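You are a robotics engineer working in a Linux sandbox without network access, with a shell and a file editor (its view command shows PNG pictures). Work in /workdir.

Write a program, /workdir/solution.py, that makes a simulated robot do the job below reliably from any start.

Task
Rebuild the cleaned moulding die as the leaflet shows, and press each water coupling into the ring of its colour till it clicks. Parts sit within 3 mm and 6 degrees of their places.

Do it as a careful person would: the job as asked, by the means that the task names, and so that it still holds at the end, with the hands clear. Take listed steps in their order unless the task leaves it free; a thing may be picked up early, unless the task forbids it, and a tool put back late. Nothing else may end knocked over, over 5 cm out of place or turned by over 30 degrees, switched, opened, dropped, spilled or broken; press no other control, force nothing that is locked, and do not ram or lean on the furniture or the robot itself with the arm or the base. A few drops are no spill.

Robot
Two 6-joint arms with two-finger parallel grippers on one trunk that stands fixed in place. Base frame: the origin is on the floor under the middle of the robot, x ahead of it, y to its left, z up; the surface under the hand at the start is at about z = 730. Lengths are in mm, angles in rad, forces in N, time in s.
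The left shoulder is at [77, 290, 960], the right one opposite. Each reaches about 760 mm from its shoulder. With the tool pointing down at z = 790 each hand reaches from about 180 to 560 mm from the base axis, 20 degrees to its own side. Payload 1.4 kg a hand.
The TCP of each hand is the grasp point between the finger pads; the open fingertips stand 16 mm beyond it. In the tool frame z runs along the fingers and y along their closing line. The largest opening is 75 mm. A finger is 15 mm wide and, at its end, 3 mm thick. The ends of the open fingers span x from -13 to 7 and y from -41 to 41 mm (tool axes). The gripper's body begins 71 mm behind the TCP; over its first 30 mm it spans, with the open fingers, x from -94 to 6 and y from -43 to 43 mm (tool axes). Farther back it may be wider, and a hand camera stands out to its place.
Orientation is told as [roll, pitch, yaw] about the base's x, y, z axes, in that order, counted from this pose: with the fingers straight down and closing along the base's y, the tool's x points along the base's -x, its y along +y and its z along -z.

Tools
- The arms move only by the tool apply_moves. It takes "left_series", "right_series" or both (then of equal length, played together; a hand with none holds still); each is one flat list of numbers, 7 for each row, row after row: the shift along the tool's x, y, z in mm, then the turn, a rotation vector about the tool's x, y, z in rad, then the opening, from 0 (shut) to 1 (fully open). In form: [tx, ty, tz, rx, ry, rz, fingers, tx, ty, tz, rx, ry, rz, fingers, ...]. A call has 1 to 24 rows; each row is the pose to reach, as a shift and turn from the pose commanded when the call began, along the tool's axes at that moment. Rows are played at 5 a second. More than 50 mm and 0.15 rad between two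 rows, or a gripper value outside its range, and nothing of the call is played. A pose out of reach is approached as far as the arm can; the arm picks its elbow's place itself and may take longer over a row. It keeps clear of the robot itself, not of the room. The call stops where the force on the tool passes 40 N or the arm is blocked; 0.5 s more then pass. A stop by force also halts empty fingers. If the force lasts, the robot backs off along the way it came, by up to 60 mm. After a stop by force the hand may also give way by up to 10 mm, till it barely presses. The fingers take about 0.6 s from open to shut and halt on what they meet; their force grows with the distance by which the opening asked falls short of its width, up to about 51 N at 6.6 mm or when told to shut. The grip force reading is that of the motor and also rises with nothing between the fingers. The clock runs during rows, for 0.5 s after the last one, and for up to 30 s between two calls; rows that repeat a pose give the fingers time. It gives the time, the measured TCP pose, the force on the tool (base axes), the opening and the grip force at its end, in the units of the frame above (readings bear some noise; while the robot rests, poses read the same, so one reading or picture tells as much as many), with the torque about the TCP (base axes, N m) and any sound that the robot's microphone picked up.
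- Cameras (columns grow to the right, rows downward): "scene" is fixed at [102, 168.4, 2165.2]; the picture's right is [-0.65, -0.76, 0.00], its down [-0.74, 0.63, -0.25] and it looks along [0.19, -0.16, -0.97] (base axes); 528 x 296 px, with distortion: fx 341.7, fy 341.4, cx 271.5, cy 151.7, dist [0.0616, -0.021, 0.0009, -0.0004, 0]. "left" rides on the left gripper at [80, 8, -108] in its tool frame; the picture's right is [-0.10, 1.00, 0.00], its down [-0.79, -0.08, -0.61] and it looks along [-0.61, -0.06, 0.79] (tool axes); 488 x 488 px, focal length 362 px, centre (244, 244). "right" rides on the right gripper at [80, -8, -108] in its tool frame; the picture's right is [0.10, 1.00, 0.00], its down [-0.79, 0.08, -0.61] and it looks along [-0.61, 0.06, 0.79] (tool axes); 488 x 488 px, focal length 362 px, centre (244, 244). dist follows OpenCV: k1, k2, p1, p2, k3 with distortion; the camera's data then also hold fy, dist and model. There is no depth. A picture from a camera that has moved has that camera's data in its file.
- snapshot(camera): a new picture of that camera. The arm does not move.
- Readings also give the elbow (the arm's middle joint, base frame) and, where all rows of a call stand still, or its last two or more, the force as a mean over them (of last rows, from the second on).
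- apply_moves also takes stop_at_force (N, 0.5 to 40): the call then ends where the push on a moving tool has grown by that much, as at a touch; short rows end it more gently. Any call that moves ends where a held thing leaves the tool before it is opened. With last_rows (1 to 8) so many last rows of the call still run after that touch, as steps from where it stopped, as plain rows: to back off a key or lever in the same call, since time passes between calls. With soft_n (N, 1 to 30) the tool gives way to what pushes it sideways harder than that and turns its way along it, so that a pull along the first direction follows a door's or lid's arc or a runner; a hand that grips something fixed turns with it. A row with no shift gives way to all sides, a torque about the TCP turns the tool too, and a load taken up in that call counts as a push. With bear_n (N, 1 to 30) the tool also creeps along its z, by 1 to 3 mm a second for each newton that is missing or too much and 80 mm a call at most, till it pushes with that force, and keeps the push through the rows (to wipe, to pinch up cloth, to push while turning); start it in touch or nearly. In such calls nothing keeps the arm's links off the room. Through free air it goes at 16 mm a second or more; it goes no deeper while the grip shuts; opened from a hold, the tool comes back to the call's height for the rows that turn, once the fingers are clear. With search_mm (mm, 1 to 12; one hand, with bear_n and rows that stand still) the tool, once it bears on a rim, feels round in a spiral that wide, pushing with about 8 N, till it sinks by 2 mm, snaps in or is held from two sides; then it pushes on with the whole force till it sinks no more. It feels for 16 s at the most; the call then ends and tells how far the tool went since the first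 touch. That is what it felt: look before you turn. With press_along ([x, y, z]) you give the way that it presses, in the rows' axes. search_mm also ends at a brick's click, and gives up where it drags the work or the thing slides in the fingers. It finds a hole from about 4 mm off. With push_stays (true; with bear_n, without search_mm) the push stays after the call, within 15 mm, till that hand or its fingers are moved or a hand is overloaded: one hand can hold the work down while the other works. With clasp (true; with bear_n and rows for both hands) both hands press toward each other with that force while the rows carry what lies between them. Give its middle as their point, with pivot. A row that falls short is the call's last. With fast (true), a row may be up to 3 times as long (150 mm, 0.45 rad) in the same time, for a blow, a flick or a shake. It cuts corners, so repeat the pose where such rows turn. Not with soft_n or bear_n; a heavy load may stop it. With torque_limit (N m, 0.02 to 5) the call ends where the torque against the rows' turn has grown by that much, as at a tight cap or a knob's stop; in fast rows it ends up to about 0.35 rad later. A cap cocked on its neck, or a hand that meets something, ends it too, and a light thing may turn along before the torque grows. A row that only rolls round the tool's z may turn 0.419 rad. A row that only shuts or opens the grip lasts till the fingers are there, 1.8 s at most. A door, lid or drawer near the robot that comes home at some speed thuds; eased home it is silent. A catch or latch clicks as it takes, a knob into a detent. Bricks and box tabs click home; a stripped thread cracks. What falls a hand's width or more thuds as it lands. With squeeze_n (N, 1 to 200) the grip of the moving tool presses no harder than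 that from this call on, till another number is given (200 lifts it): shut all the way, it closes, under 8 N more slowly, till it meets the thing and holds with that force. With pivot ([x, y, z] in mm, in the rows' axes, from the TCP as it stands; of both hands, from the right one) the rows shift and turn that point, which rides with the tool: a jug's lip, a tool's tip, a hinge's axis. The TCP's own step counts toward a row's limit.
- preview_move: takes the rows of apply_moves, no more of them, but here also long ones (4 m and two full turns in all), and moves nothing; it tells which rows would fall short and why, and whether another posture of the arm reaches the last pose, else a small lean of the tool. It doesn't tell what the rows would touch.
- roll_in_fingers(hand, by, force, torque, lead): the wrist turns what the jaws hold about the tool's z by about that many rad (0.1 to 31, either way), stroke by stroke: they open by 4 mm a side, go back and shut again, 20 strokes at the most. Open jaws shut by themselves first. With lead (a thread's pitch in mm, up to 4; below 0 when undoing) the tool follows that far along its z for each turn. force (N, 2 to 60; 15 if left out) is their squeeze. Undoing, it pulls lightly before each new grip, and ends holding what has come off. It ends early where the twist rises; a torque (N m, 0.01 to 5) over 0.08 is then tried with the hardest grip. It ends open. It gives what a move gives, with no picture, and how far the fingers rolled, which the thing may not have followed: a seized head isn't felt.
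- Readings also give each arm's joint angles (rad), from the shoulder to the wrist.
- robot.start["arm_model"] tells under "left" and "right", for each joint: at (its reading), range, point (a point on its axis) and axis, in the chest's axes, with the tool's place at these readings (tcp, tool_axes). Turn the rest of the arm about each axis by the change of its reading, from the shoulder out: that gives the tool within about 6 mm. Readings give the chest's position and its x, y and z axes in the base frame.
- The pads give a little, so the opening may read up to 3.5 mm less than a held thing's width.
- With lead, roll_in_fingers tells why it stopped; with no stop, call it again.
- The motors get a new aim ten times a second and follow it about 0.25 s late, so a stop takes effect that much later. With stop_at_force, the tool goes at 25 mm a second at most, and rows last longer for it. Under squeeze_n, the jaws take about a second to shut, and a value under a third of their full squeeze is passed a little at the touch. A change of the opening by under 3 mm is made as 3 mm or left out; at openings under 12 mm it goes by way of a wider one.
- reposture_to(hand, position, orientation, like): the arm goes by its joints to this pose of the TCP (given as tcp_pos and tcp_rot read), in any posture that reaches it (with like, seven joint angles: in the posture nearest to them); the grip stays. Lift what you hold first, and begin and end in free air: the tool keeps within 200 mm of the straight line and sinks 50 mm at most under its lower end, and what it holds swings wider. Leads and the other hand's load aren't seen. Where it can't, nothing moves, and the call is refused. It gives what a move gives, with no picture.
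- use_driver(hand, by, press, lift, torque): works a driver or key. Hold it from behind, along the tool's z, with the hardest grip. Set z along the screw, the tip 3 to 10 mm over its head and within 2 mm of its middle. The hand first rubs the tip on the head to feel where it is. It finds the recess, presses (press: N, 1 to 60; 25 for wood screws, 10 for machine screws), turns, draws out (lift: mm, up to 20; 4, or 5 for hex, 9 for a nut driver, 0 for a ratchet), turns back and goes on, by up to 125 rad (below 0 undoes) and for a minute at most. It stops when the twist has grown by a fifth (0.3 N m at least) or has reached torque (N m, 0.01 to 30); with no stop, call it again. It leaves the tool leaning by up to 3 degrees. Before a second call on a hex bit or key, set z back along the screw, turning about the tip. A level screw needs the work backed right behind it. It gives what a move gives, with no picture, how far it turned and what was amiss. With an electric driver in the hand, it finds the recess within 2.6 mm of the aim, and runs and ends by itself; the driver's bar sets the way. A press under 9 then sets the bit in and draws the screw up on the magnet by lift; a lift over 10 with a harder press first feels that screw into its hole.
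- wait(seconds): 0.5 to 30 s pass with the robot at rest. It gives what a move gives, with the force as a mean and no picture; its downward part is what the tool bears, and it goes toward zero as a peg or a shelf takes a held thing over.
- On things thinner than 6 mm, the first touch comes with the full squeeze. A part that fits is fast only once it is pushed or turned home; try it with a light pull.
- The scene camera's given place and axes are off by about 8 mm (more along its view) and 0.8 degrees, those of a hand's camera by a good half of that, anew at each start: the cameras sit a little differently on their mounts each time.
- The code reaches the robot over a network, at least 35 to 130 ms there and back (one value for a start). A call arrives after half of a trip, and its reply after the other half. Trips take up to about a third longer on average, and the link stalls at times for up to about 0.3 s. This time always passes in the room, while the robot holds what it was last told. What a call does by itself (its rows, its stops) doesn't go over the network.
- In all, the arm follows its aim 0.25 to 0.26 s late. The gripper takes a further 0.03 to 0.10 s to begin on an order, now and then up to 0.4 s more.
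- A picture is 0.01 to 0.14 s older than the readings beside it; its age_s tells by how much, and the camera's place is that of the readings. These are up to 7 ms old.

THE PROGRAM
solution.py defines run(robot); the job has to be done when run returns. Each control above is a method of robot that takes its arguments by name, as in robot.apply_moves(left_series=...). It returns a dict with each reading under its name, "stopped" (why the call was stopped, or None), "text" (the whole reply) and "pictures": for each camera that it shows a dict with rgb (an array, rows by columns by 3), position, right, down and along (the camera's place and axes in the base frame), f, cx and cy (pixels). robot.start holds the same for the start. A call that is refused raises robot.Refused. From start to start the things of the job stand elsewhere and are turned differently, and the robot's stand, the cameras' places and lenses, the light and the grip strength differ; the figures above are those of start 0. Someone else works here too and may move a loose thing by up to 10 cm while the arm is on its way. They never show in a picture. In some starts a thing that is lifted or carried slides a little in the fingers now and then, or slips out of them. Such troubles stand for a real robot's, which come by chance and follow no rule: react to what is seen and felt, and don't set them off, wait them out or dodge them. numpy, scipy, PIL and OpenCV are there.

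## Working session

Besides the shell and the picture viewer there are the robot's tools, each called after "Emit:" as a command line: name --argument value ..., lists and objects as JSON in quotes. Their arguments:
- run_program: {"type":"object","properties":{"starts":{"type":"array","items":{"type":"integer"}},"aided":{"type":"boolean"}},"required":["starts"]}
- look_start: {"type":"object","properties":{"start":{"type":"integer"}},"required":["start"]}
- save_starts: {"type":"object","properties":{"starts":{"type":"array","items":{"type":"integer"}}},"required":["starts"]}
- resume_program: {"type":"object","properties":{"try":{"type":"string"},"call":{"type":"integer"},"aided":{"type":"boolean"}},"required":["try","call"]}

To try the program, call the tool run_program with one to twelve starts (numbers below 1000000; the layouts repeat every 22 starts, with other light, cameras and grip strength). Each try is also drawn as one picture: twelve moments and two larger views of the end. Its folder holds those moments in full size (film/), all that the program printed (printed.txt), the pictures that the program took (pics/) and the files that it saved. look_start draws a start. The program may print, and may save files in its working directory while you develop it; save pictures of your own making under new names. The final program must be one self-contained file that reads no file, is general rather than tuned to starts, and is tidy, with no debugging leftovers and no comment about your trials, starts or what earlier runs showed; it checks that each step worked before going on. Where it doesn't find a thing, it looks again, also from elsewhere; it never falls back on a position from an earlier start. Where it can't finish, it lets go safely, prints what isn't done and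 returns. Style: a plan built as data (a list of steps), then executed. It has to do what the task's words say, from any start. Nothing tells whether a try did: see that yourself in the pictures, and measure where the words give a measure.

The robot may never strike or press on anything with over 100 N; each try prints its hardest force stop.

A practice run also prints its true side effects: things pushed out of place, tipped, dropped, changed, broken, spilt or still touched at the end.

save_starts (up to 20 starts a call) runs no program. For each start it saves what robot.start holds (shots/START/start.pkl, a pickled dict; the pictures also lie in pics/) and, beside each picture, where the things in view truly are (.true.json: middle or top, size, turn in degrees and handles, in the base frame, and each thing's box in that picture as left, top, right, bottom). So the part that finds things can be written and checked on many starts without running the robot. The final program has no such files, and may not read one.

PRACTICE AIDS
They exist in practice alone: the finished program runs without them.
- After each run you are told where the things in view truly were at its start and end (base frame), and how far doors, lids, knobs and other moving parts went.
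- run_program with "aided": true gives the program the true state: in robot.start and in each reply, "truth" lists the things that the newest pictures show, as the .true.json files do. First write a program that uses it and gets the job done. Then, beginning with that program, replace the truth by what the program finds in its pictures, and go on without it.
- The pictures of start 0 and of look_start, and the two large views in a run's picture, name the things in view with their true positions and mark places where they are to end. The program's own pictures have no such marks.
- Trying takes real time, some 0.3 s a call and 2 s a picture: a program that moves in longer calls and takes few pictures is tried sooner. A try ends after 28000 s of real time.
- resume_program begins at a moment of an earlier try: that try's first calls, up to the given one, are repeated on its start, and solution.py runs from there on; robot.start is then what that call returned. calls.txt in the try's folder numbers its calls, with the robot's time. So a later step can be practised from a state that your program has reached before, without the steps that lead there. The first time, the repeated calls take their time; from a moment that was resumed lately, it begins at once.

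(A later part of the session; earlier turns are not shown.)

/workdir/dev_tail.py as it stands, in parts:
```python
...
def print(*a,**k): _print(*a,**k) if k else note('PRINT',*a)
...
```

View /workdir/v/pv.png

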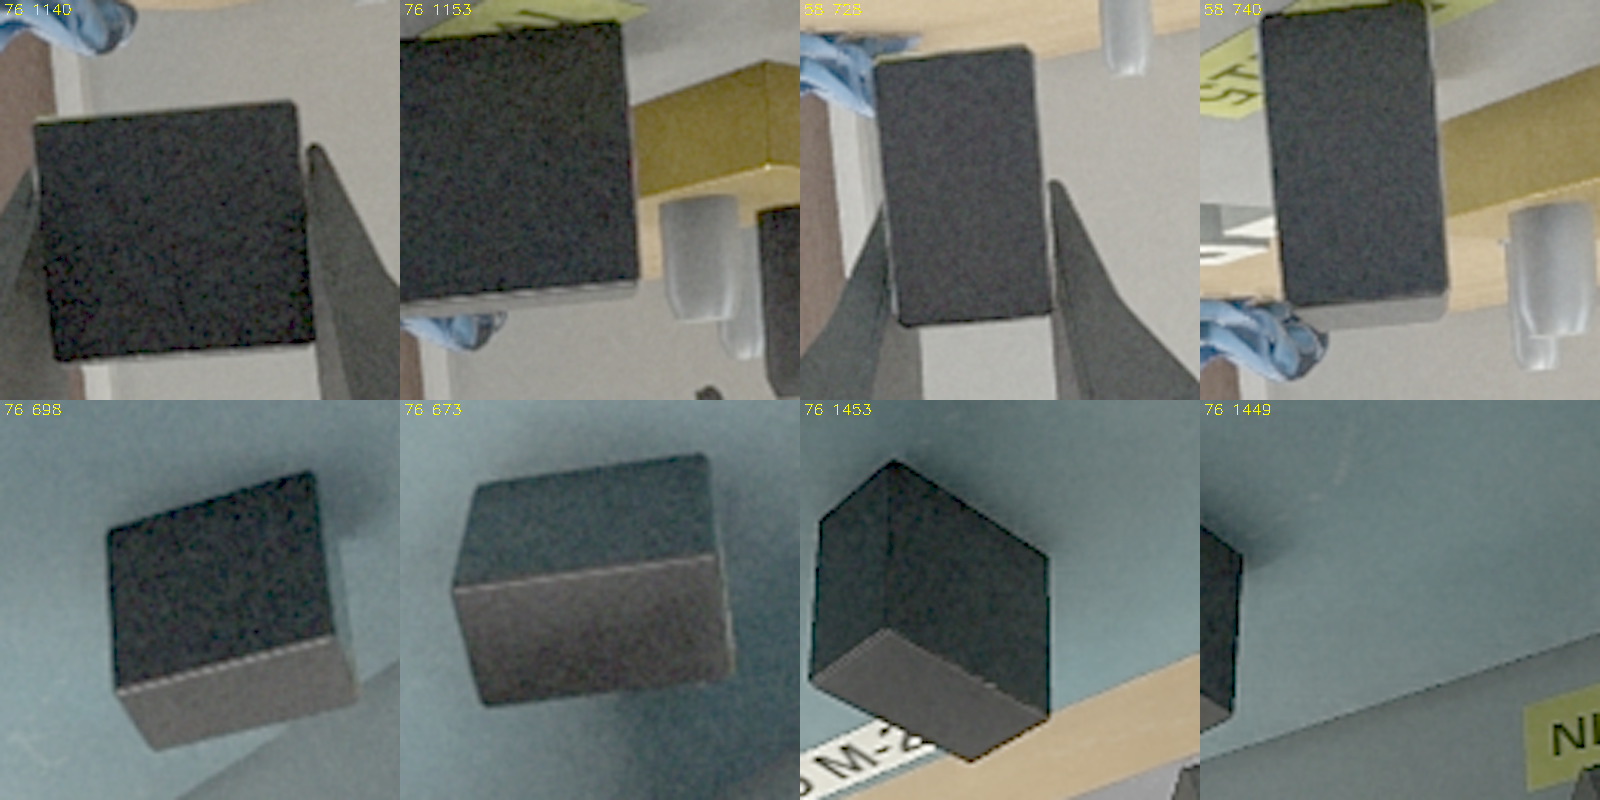

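```bash
cd /workdir; python3 - <<'EOF'
import glob,cv2,numpy as np
def load(run):
    calls=[int(l.split()[0]) for l in open(f'runs/{run}/calls.txt') if 'snapshot' in l]
    pics=sorted([p for p in glob.glob(f'runs/{run}/pics/*.png') if not p.split('/')[-1].startswith('000')],key=lambda p:int(p.split('/')[-1].split('_')[0]))
    return dict(zip(calls[-len(pics):],pics))
A=load('032_start76');ims=[]
for c,x,y,w in ((963,200,115,120),(982,190,120,120),(991,195,105,120),(633,200,140,120),(1342,185,120,120),(1642,185,120,120),(1355,190,90,120),(1653,190,85,120)):
    im=cv2.resize(cv2.imread(A[c])[y:y+w,x:x+w],(480,480),interpolation=cv2.INTER_CUBIC);im=(255*np.clip(im/255.*1.5,0,1)**.55).astype(np.uint8);cv2.putText(im,A[c].split('/')[-1]+(' upright' if c<1100 else ' inverted'),(3,14),0,.5,(0,255,255));ims.append(im)
cv2.imwrite('v/pv.png',np.vstack([np.hstack(ims[:4]),np.hstack(ims[4:])]))
EOF
for r in 029_start49 029_start50 029_start51 029_start52 029_start53 029_start54 029_start55 029_start56 026_start36; do echo $r $(awk '/ TAKE /{t=$0} /fit see/ && t ~ /lock/ {s=s " " $NF} END{print s}' runs/$r/log.txt); done
```

```text
029_start49 0/0 0/0 33/34 1/0 0/0 1/0 0/0 0/0
029_start50 0/0 0/0 1/0 0/0 93/90 92/90 91/90 91/90 90/90 92/90 1/0 1/0 0/0
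029_start51
029_start52 1/0 0/0 0/0 93/90 92/90 91/90 91/90 0/0 1/0 0/0
029_start53 0/0 0/0 0/0 0/0 1/0
029_start54
029_start55 0/0 1/0 1/0 1/0 1/0 0/0 1/0 90/90 88/90 0/180 1/180 0/180
029_start56 0/0 1/0 60/32 0/90 0/90 0/0 0/0 1/0 0/7 6/7 0/0 90/90 1/180 0/180
026_start36 1/0 1/0 1/0 0/0 90/90 90/90 90/90 0/180
```

View /workdir/v/pv.png

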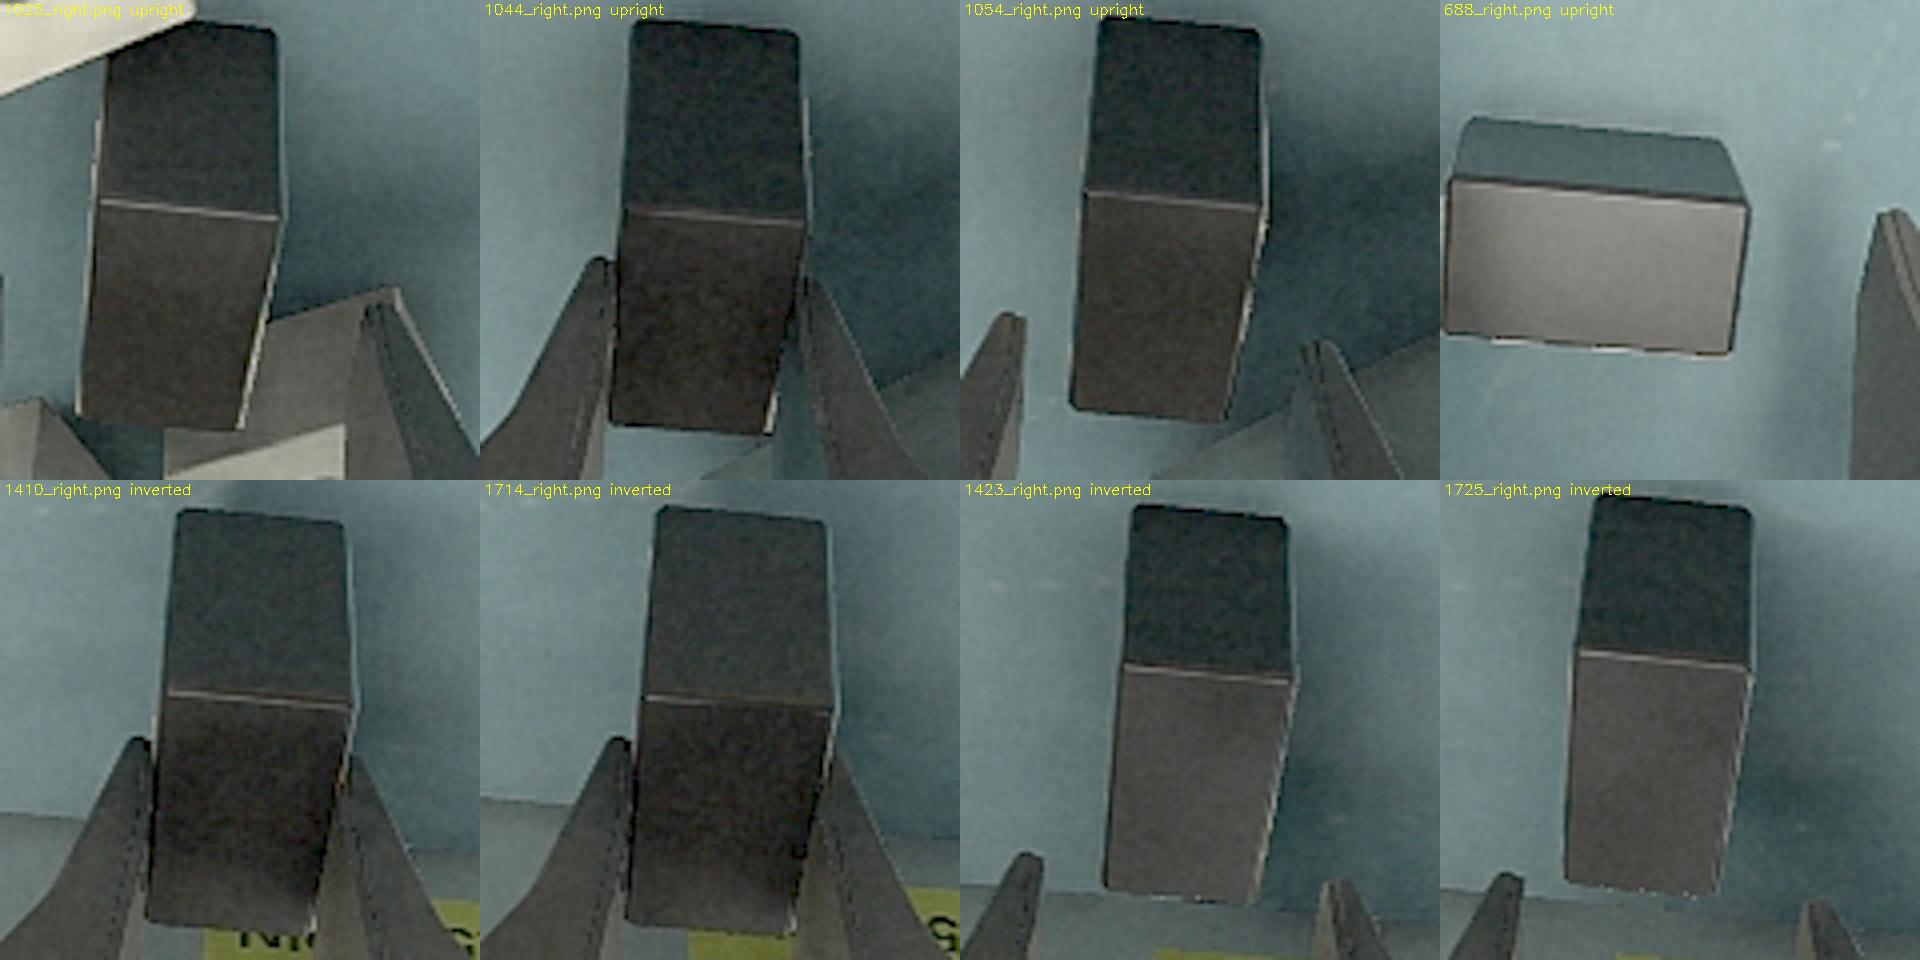

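```bash
cd /workdir; echo "aided logs, upright read as inverted: $(grep -h -c -E 'tilt 1[78][0-9]/[0-9]$' runs/02[6-9]_*/log.txt | paste -sd+ | bc)"; grep -H -E 'tilt 1[78][0-9]/[0-9]$' runs/02[6-9]_*/log.txt | cut -c1-60 | head
ulimit -v 2500000; python3 - <<'EOF'
import glob,cv2,numpy as np,json
rows=[]
for run in sorted(glob.glob('runs/03[012]_start*')):
    pics=sorted([p for p in glob.glob(run+'/pics/*.png') if 'scene' not in p and '/000_' not in p],key=lambda p:int(p.split('/')[-1].split('_')[0]))
    hit=[]
    for k,p in enumerate(pics):
        if k<38: continue
        im=cv2.GaussianBlur(cv2.imread(p),(0,0),1.5);h=cv2.cvtColor(im,cv2.COLOR_BGR2HSV).astype(int)
        dark=((h[...,2]<0.62*np.median(h[:200,:,2]))&(h[...,1]<95)).astype(np.uint8)
        core=cv2.erode(dark,np.ones((31,33),np.uint8))[150:200,215:272]
        if core.any(): hit.append(k)
    groups=np.split(np.array(hit),np.where(np.diff(hit)>16)[0]+1);g=max(groups,key=len)
    sel=list(range(g[0]-1,g[-1]+3));print(run[5:],'lock phase pictures',len(sel),[len(x) for x in groups])
    ims=[]
    for k in sel[:24]:
        im=cv2.resize(cv2.imread(pics[k])[40:330,100:390],(66,66),interpolation=cv2.INTER_AREA);ims.append((255*(im/255.)**.65).astype(np.uint8))
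    ims+=[ims[0]*0]*(24-len(ims));row=np.hstack(ims);cv2.putText(row,run[14:],(1,12),0,.5,(0,255,255),2);rows.append(row)
cv2.imwrite('v/pv.png',np.vstack(rows))
EOF
```

```text
aided logs, upright read as inverted: 
runs/026_start29/log.txt:[858 1375s]   fit see pic 858 share
030_start20 lock phase pictures 16 [1, 8]
030_start21 lock phase pictures 11 [2, 8, 2]
030_start57 lock phase pictures 13 [1, 9, 4]
030_start58 lock phase pictures 47 [1, 25]
030_start59 lock phase pictures 70 [27, 1]
030_start60 lock phase pictures 41 [15, 1, 2]
030_start61 lock phase pictures 26 [13]
030_start62 lock phase pictures 26 [1, 13]
031_start66 lock phase pictures 25 [1, 11]
031_start67 lock phase pictures 11 [3, 7]
031_start68 lock phase pictures 17 [5, 9]
031_start69 lock phase pictures 11 [8]
031_start70 lock phase pictures 30 [1, 11]
031_start71 lock phase pictures 43 [4, 19]
031_start72 lock phase pictures 66 [17, 1]
031_start73 lock phase pictures 39 [1, 11]
032_start63 lock phase pictures 39 [11, 3]
032_start74 lock phase pictures 18 [6, 10, 1]
032_start75 lock phase pictures 10 [2, 6, 1]
032_start76 lock phase pictures 91 [2, 50, 1]
032_start77 lock phase pictures 31 [10]
032_start78 lock phase pictures 11 [6, 8, 1]bash: bc: command not found
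```

View /workdir/v/pv.png

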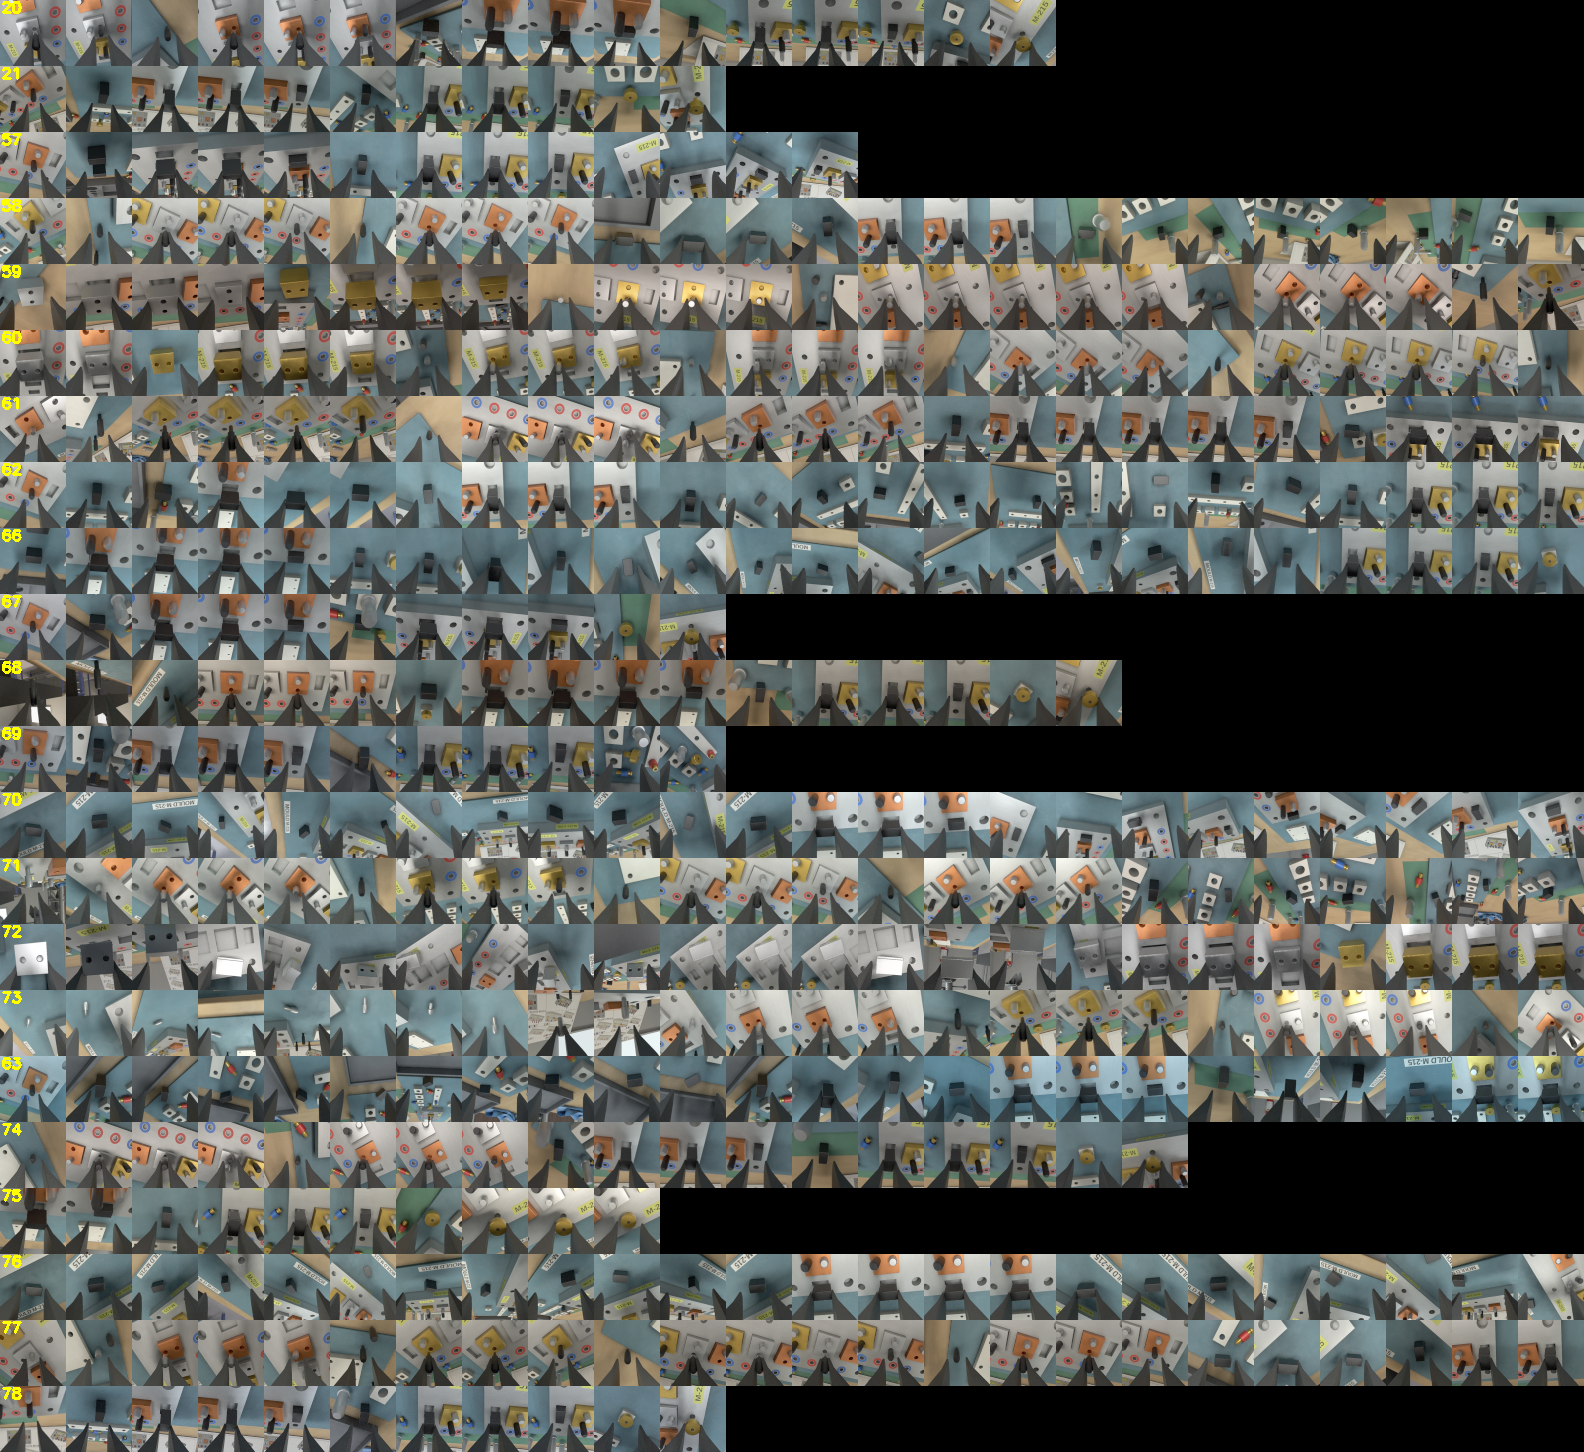

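```bash
cd /workdir; ulimit -v 2500000; cat > lockph.py <<'EOF'
import glob,cv2,numpy as np,json,sys
rows=[]
for run in sys.argv[1:]:
    run,n=run.split(':');n=int(n);run='runs/'+run
    pics=sorted([p for p in glob.glob(run+'/pics/*.png') if 'scene' not in p and '/000_' not in p],key=lambda p:int(p.split('/')[-1].split('_')[0]))
    hit=[]
    for k,p in enumerate(pics):
        if k<38: continue
        im=cv2.GaussianBlur(cv2.imread(p),(0,0),1.5);h=cv2.cvtColor(im,cv2.COLOR_BGR2HSV).astype(int)
        dark=((h[...,2]<0.62*np.median(h[:200,:,2]))&(h[...,1]<95)).astype(np.uint8)
        if cv2.erode(dark,np.ones((31,33),np.uint8))[150:200,215:272].any(): hit.append(k)
    groups=np.split(np.array(hit),np.where(np.diff(hit)>16)[0]+1);g=max(groups,key=len)
    sel=list(range(g[-1]+3-17*n,g[-1]+3));ims=[]
    for k in sel:
        im=cv2.resize(cv2.imread(pics[k])[30:310,104:384],(94,94),interpolation=cv2.INTER_AREA);ims.append((255*(im/255.)**.65).astype(np.uint8))
    block=np.vstack([np.hstack(ims[i:i+17]) for i in range(0,len(ims),17)]);cv2.putText(block,run[14:],(1,16),0,.7,(0,255,255),2);block[:2]=(0,255,255);rows.append(block)
cv2.imwrite('v/pv.png',np.vstack(rows))
EOF
python3 lockph.py 031_start70:2 031_start71:2 031_start72:1 031_start73:2 032_start63:3 032_start77:1 030_start59:1 030_start60:1
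```

```text
(no output)
```

View /workdir/v/pv.png

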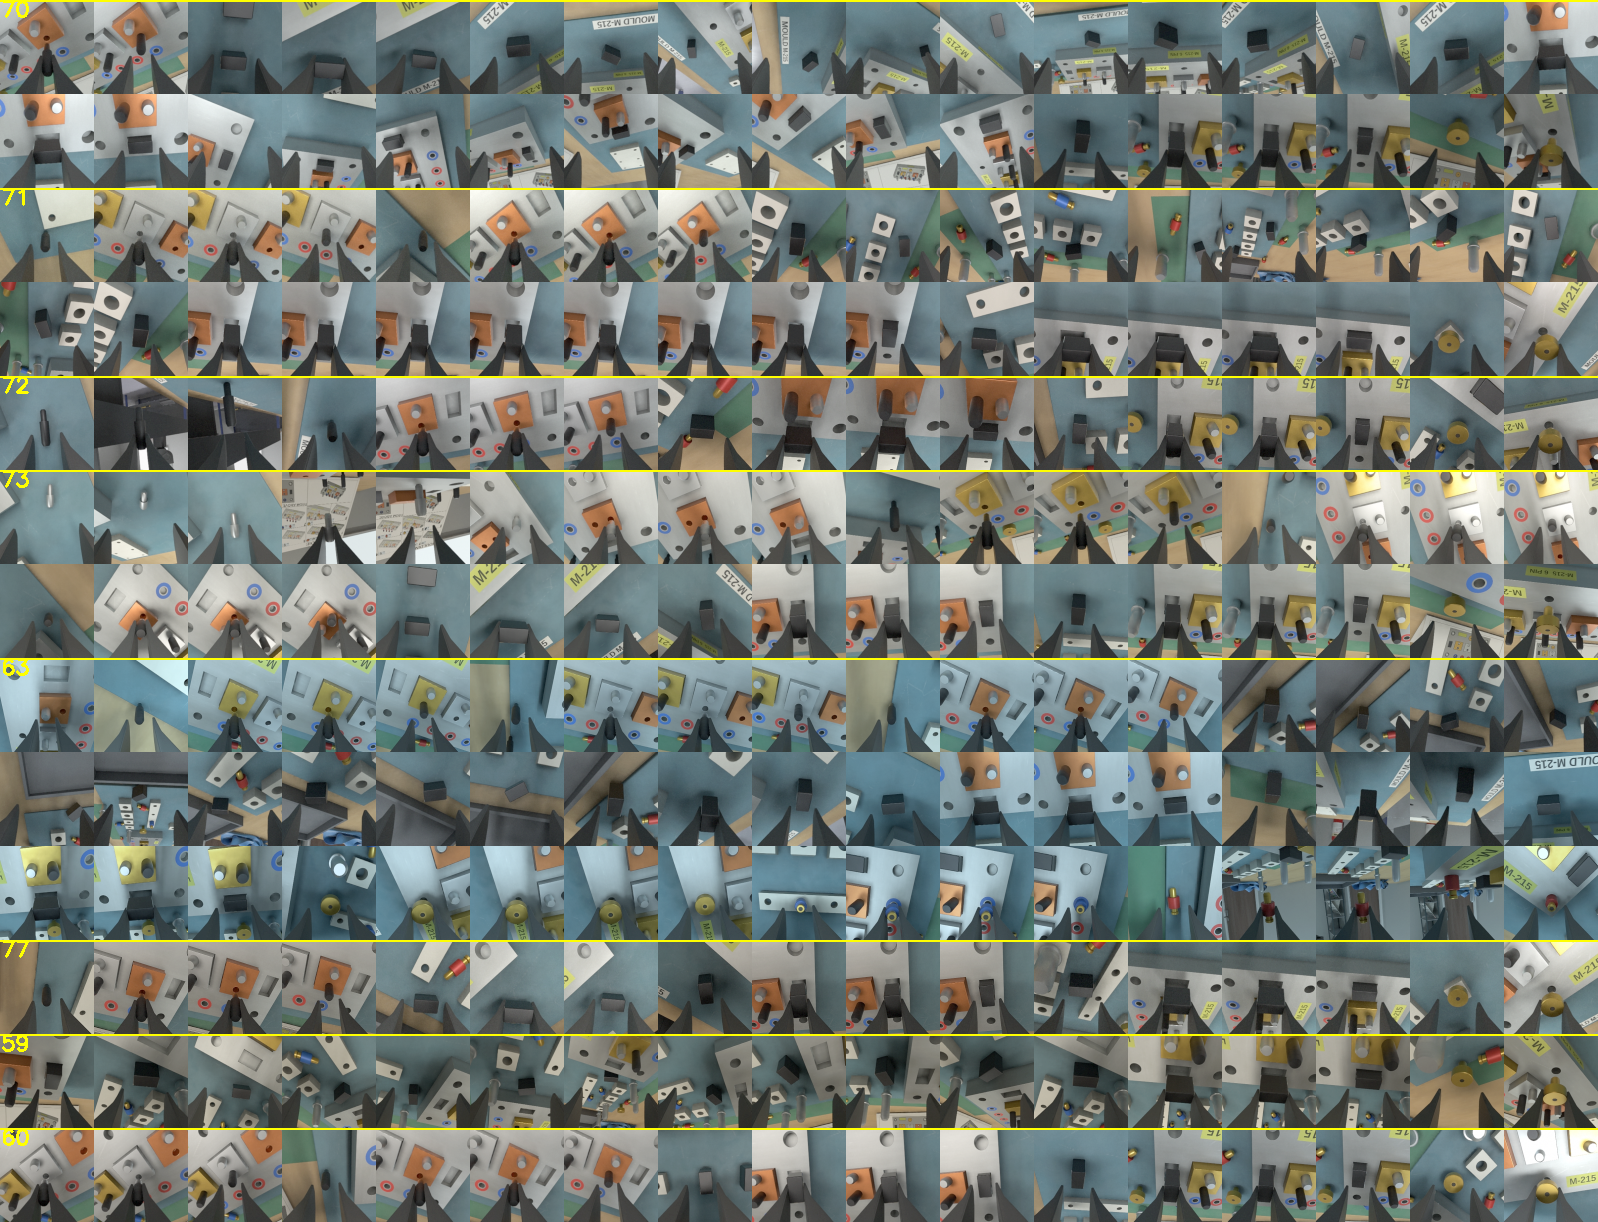

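```bash
cd /workdir; python3 - <<'EOF'
import glob,cv2,numpy as np,json
def load(run):
    return sorted([p for p in glob.glob(f'runs/{run}/pics/*.png') if 'scene' not in p and '/000_' not in p],key=lambda p:int(p.split('/')[-1].split('_')[0]))
def R(p):
    d=json.load(open(p[:-4]+'.json'));return np.c_[d['right'],d['down'],d['along']]
def tile(p,prev):
    im=cv2.resize(cv2.imread(p)[20:340,84:404],(160,160),interpolation=cv2.INTER_AREA);im=(255*(im/255.)**.65).astype(np.uint8)
    t=np.degrees(np.arccos(np.clip((R(p)@R(prev).T)[2,2],-1,1)))
    cv2.putText(im,p.split('/')[-1][:-4][:6]+f' d{t:.0f}',(1,12),0,.45,(0,255,255));return im
P=load('031_start72');Q=load('032_start63')
k=next(i for i,p in enumerate(Q) if i>38 and int(p.split('/')[-1].split('_')[0])>560)
ims=[tile(P[i],P[i-1]) for i in range(38,68)]+[tile(Q[i],Q[i-1]) for i in range(k+8,k+28)]
cv2.imwrite('v/pv.png',np.vstack([np.hstack(ims[i:i+10]) for i in range(0,50,10)]))
EOF
```

```text
(no output)
```

View /workdir/v/pv.png

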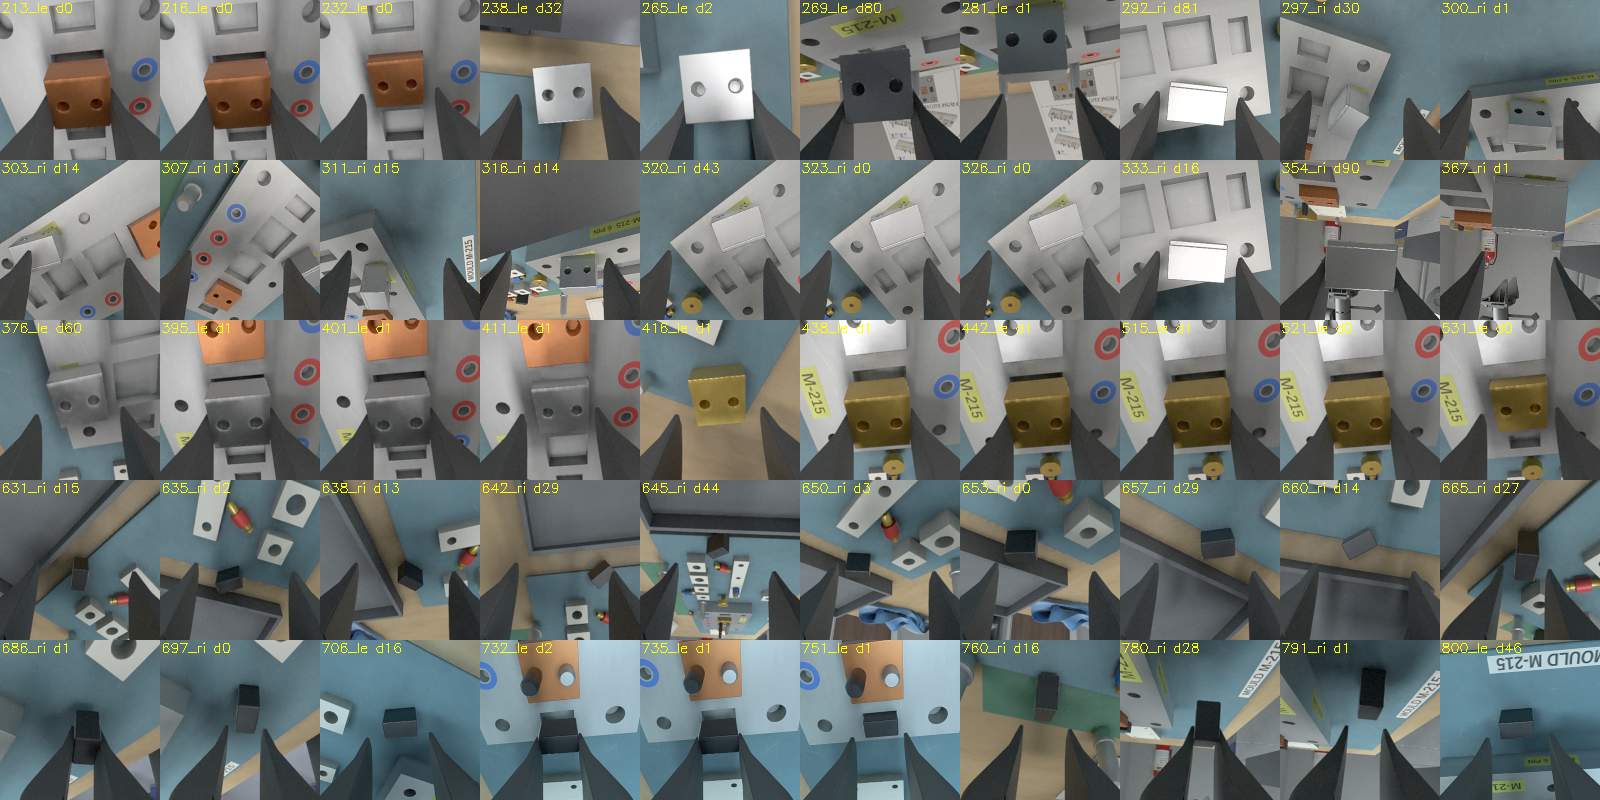

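```bash
cd /workdir; cmp solution.py old/final_030.py && cp runs/033_start76/solution.py solution.py; cat solution.py; sed -n '1041,1043p' runs/030_start58/calls.txt
```

```text
def run(robot):
    for side in ("left", "right"):
        for thing in robot.snapshot(camera=side).get("truth", []):
            if "lock" in thing["name"]:
                print(side, thing)
    for thing in robot.snapshot(camera="scene").get("truth", []):
        if "lock" in thing["name"]:
            print("scene", thing)
1041 1509.6 s apply_moves
1042 1509.7 s snapshot
1043 1511.7 s preview_move
```

Emit:
resume_program --try "030_start58" --call 1042 --aided true

```text
start 58: the program ran to its end; ended at 1510 s after 3 calls; force stops 0; side effects: none; picture: runs/034_start58/film.png
truly, at the start (base frame, mm): copper insert middle [328.0, 280.0, 753.0], turned -90.0 degrees; short core pin middle [534.0, 464.0, 754.0], turned -177.0 degrees; tall core pin middle [555.0, 293.0, 761.0], turned -164.0 degrees; steel insert middle [537.0, 369.0, 753.0], turned -110.0 degrees; short core pin middle [566.0, 449.0, 746.0], turned 35.0 degrees; tall core pin middle [496.0, 469.0, 761.0], turned -32.0 degrees; brass insert middle [431.0, 482.0, 753.0], turned 149.0 degrees; short core pin middle [486.0, 259.0, 754.0], turned -147.0 degrees; tall core pin middle [538.0, 213.0, 761.0], turned -177.0 degrees; thick guide pillar middle [615.0, -162.0, 766.0], turned -127.0 degrees; guide pillar middle [621.0, 17.0, 740.0], turned 90.0 degrees; guide pillar middle [552.0, 72.0, 774.0], turned 73.0 degrees; guide pillar middle [482.0, -339.0, 774.0], turned -96.0 degrees; lock block middle [589.0, -184.0, 746.0], turned 81.0 degrees; lock block middle [365.0, -360.0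, 745.0], turned 90.0 degrees; sprue bush middle [445.0, -213.0, 753.0], turned 84.0 degrees
truly, at the end (base frame, mm): steel insert middle [428.0, 71.0, 772.0], turned 90.0 degrees; tall core pin middle [440.0, 11.0, 795.0], turned 13.0 degrees; brass insert middle [428.0, 10.0, 772.0], turned 90.0 degrees; short core pin middle [416.0, 10.0, 788.0], turned -176.0 degrees; tall core pin middle [440.0, 71.0, 795.0], turned 123.0 degrees; thick guide pillar middle [615.0, -162.0, 766.0], turned -127.0 degrees; guide pillar middle [621.0, 17.0, 740.0], turned 90.0 degrees; guide pillar middle [552.0, 72.0, 774.0], turned 73.0 degrees; lock block middle [428.0, -37.0, 774.0], turned 90.0 degrees; blue water coupling middle [437.0, -105.0, 747.0], turned 63.0 degrees; blue water coupling middle [626.0, -62.0, 739.0], turned -24.0 degrees; die plate middle [428.0, 70.0, 755.0], turned -90.0 degrees; mould kit board middle [398.0, 70.0, 744.0], turned -90.0 degrees; die leaflet middle [767.0, 92.0, 863.0], turned -94.0 degrees
left {'name': 'lock block', 'centre': [428.0, -37.0, 774.0], 'size': [18.0, 32.0, 30.0], 'yaw': 90.0, 'tilt': 180, 'foot_top_z': [759.0, 789.0]}
left {'name': 'lock block', 'centre': [427.0, 178.0, 774.0], 'size': [18.0, 32.0, 30.0], 'yaw': -90.0, 'tilt': 0, 'foot_top_z': [759.0, 789.0]}
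right {'name': 'lock block', 'centre': [428.0, -37.0, 774.0], 'size': [18.0, 32.0, 30.0], 'yaw': 90.0, 'tilt': 180, 'foot_top_z': [759.0, 789.0]}
right {'name': 'lock block', 'centre': [427.0, 178.0, 774.0], 'size': [18.0, 32.0, 30.0], 'yaw': -90.0, 'tilt': 0, 'foot_top_z': [759.0, 789.0]}
scene {'name': 'lock block', 'centre': [428.0, -37.0, 774.0], 'size': [18.0, 32.0, 30.0], 'yaw': 90.0, 'tilt': 180, 'foot_top_z': [759.0, 789.0]}
```

```bash
cd /workdir; cp old/final_030.py solution.py; md5sum solution.py; cmp solution.py runs/032_start78/solution.py && echo "same as tried"; python3 -m py_compile solution.py && echo compiles; grep -n -E "open\(|pickle|imread|imwrite|\.load\(|\[.truth.\]" solution.py
```

```text
918e055106047d9e6e8b6800f304baff  solution.py
same as tried
compiles
```

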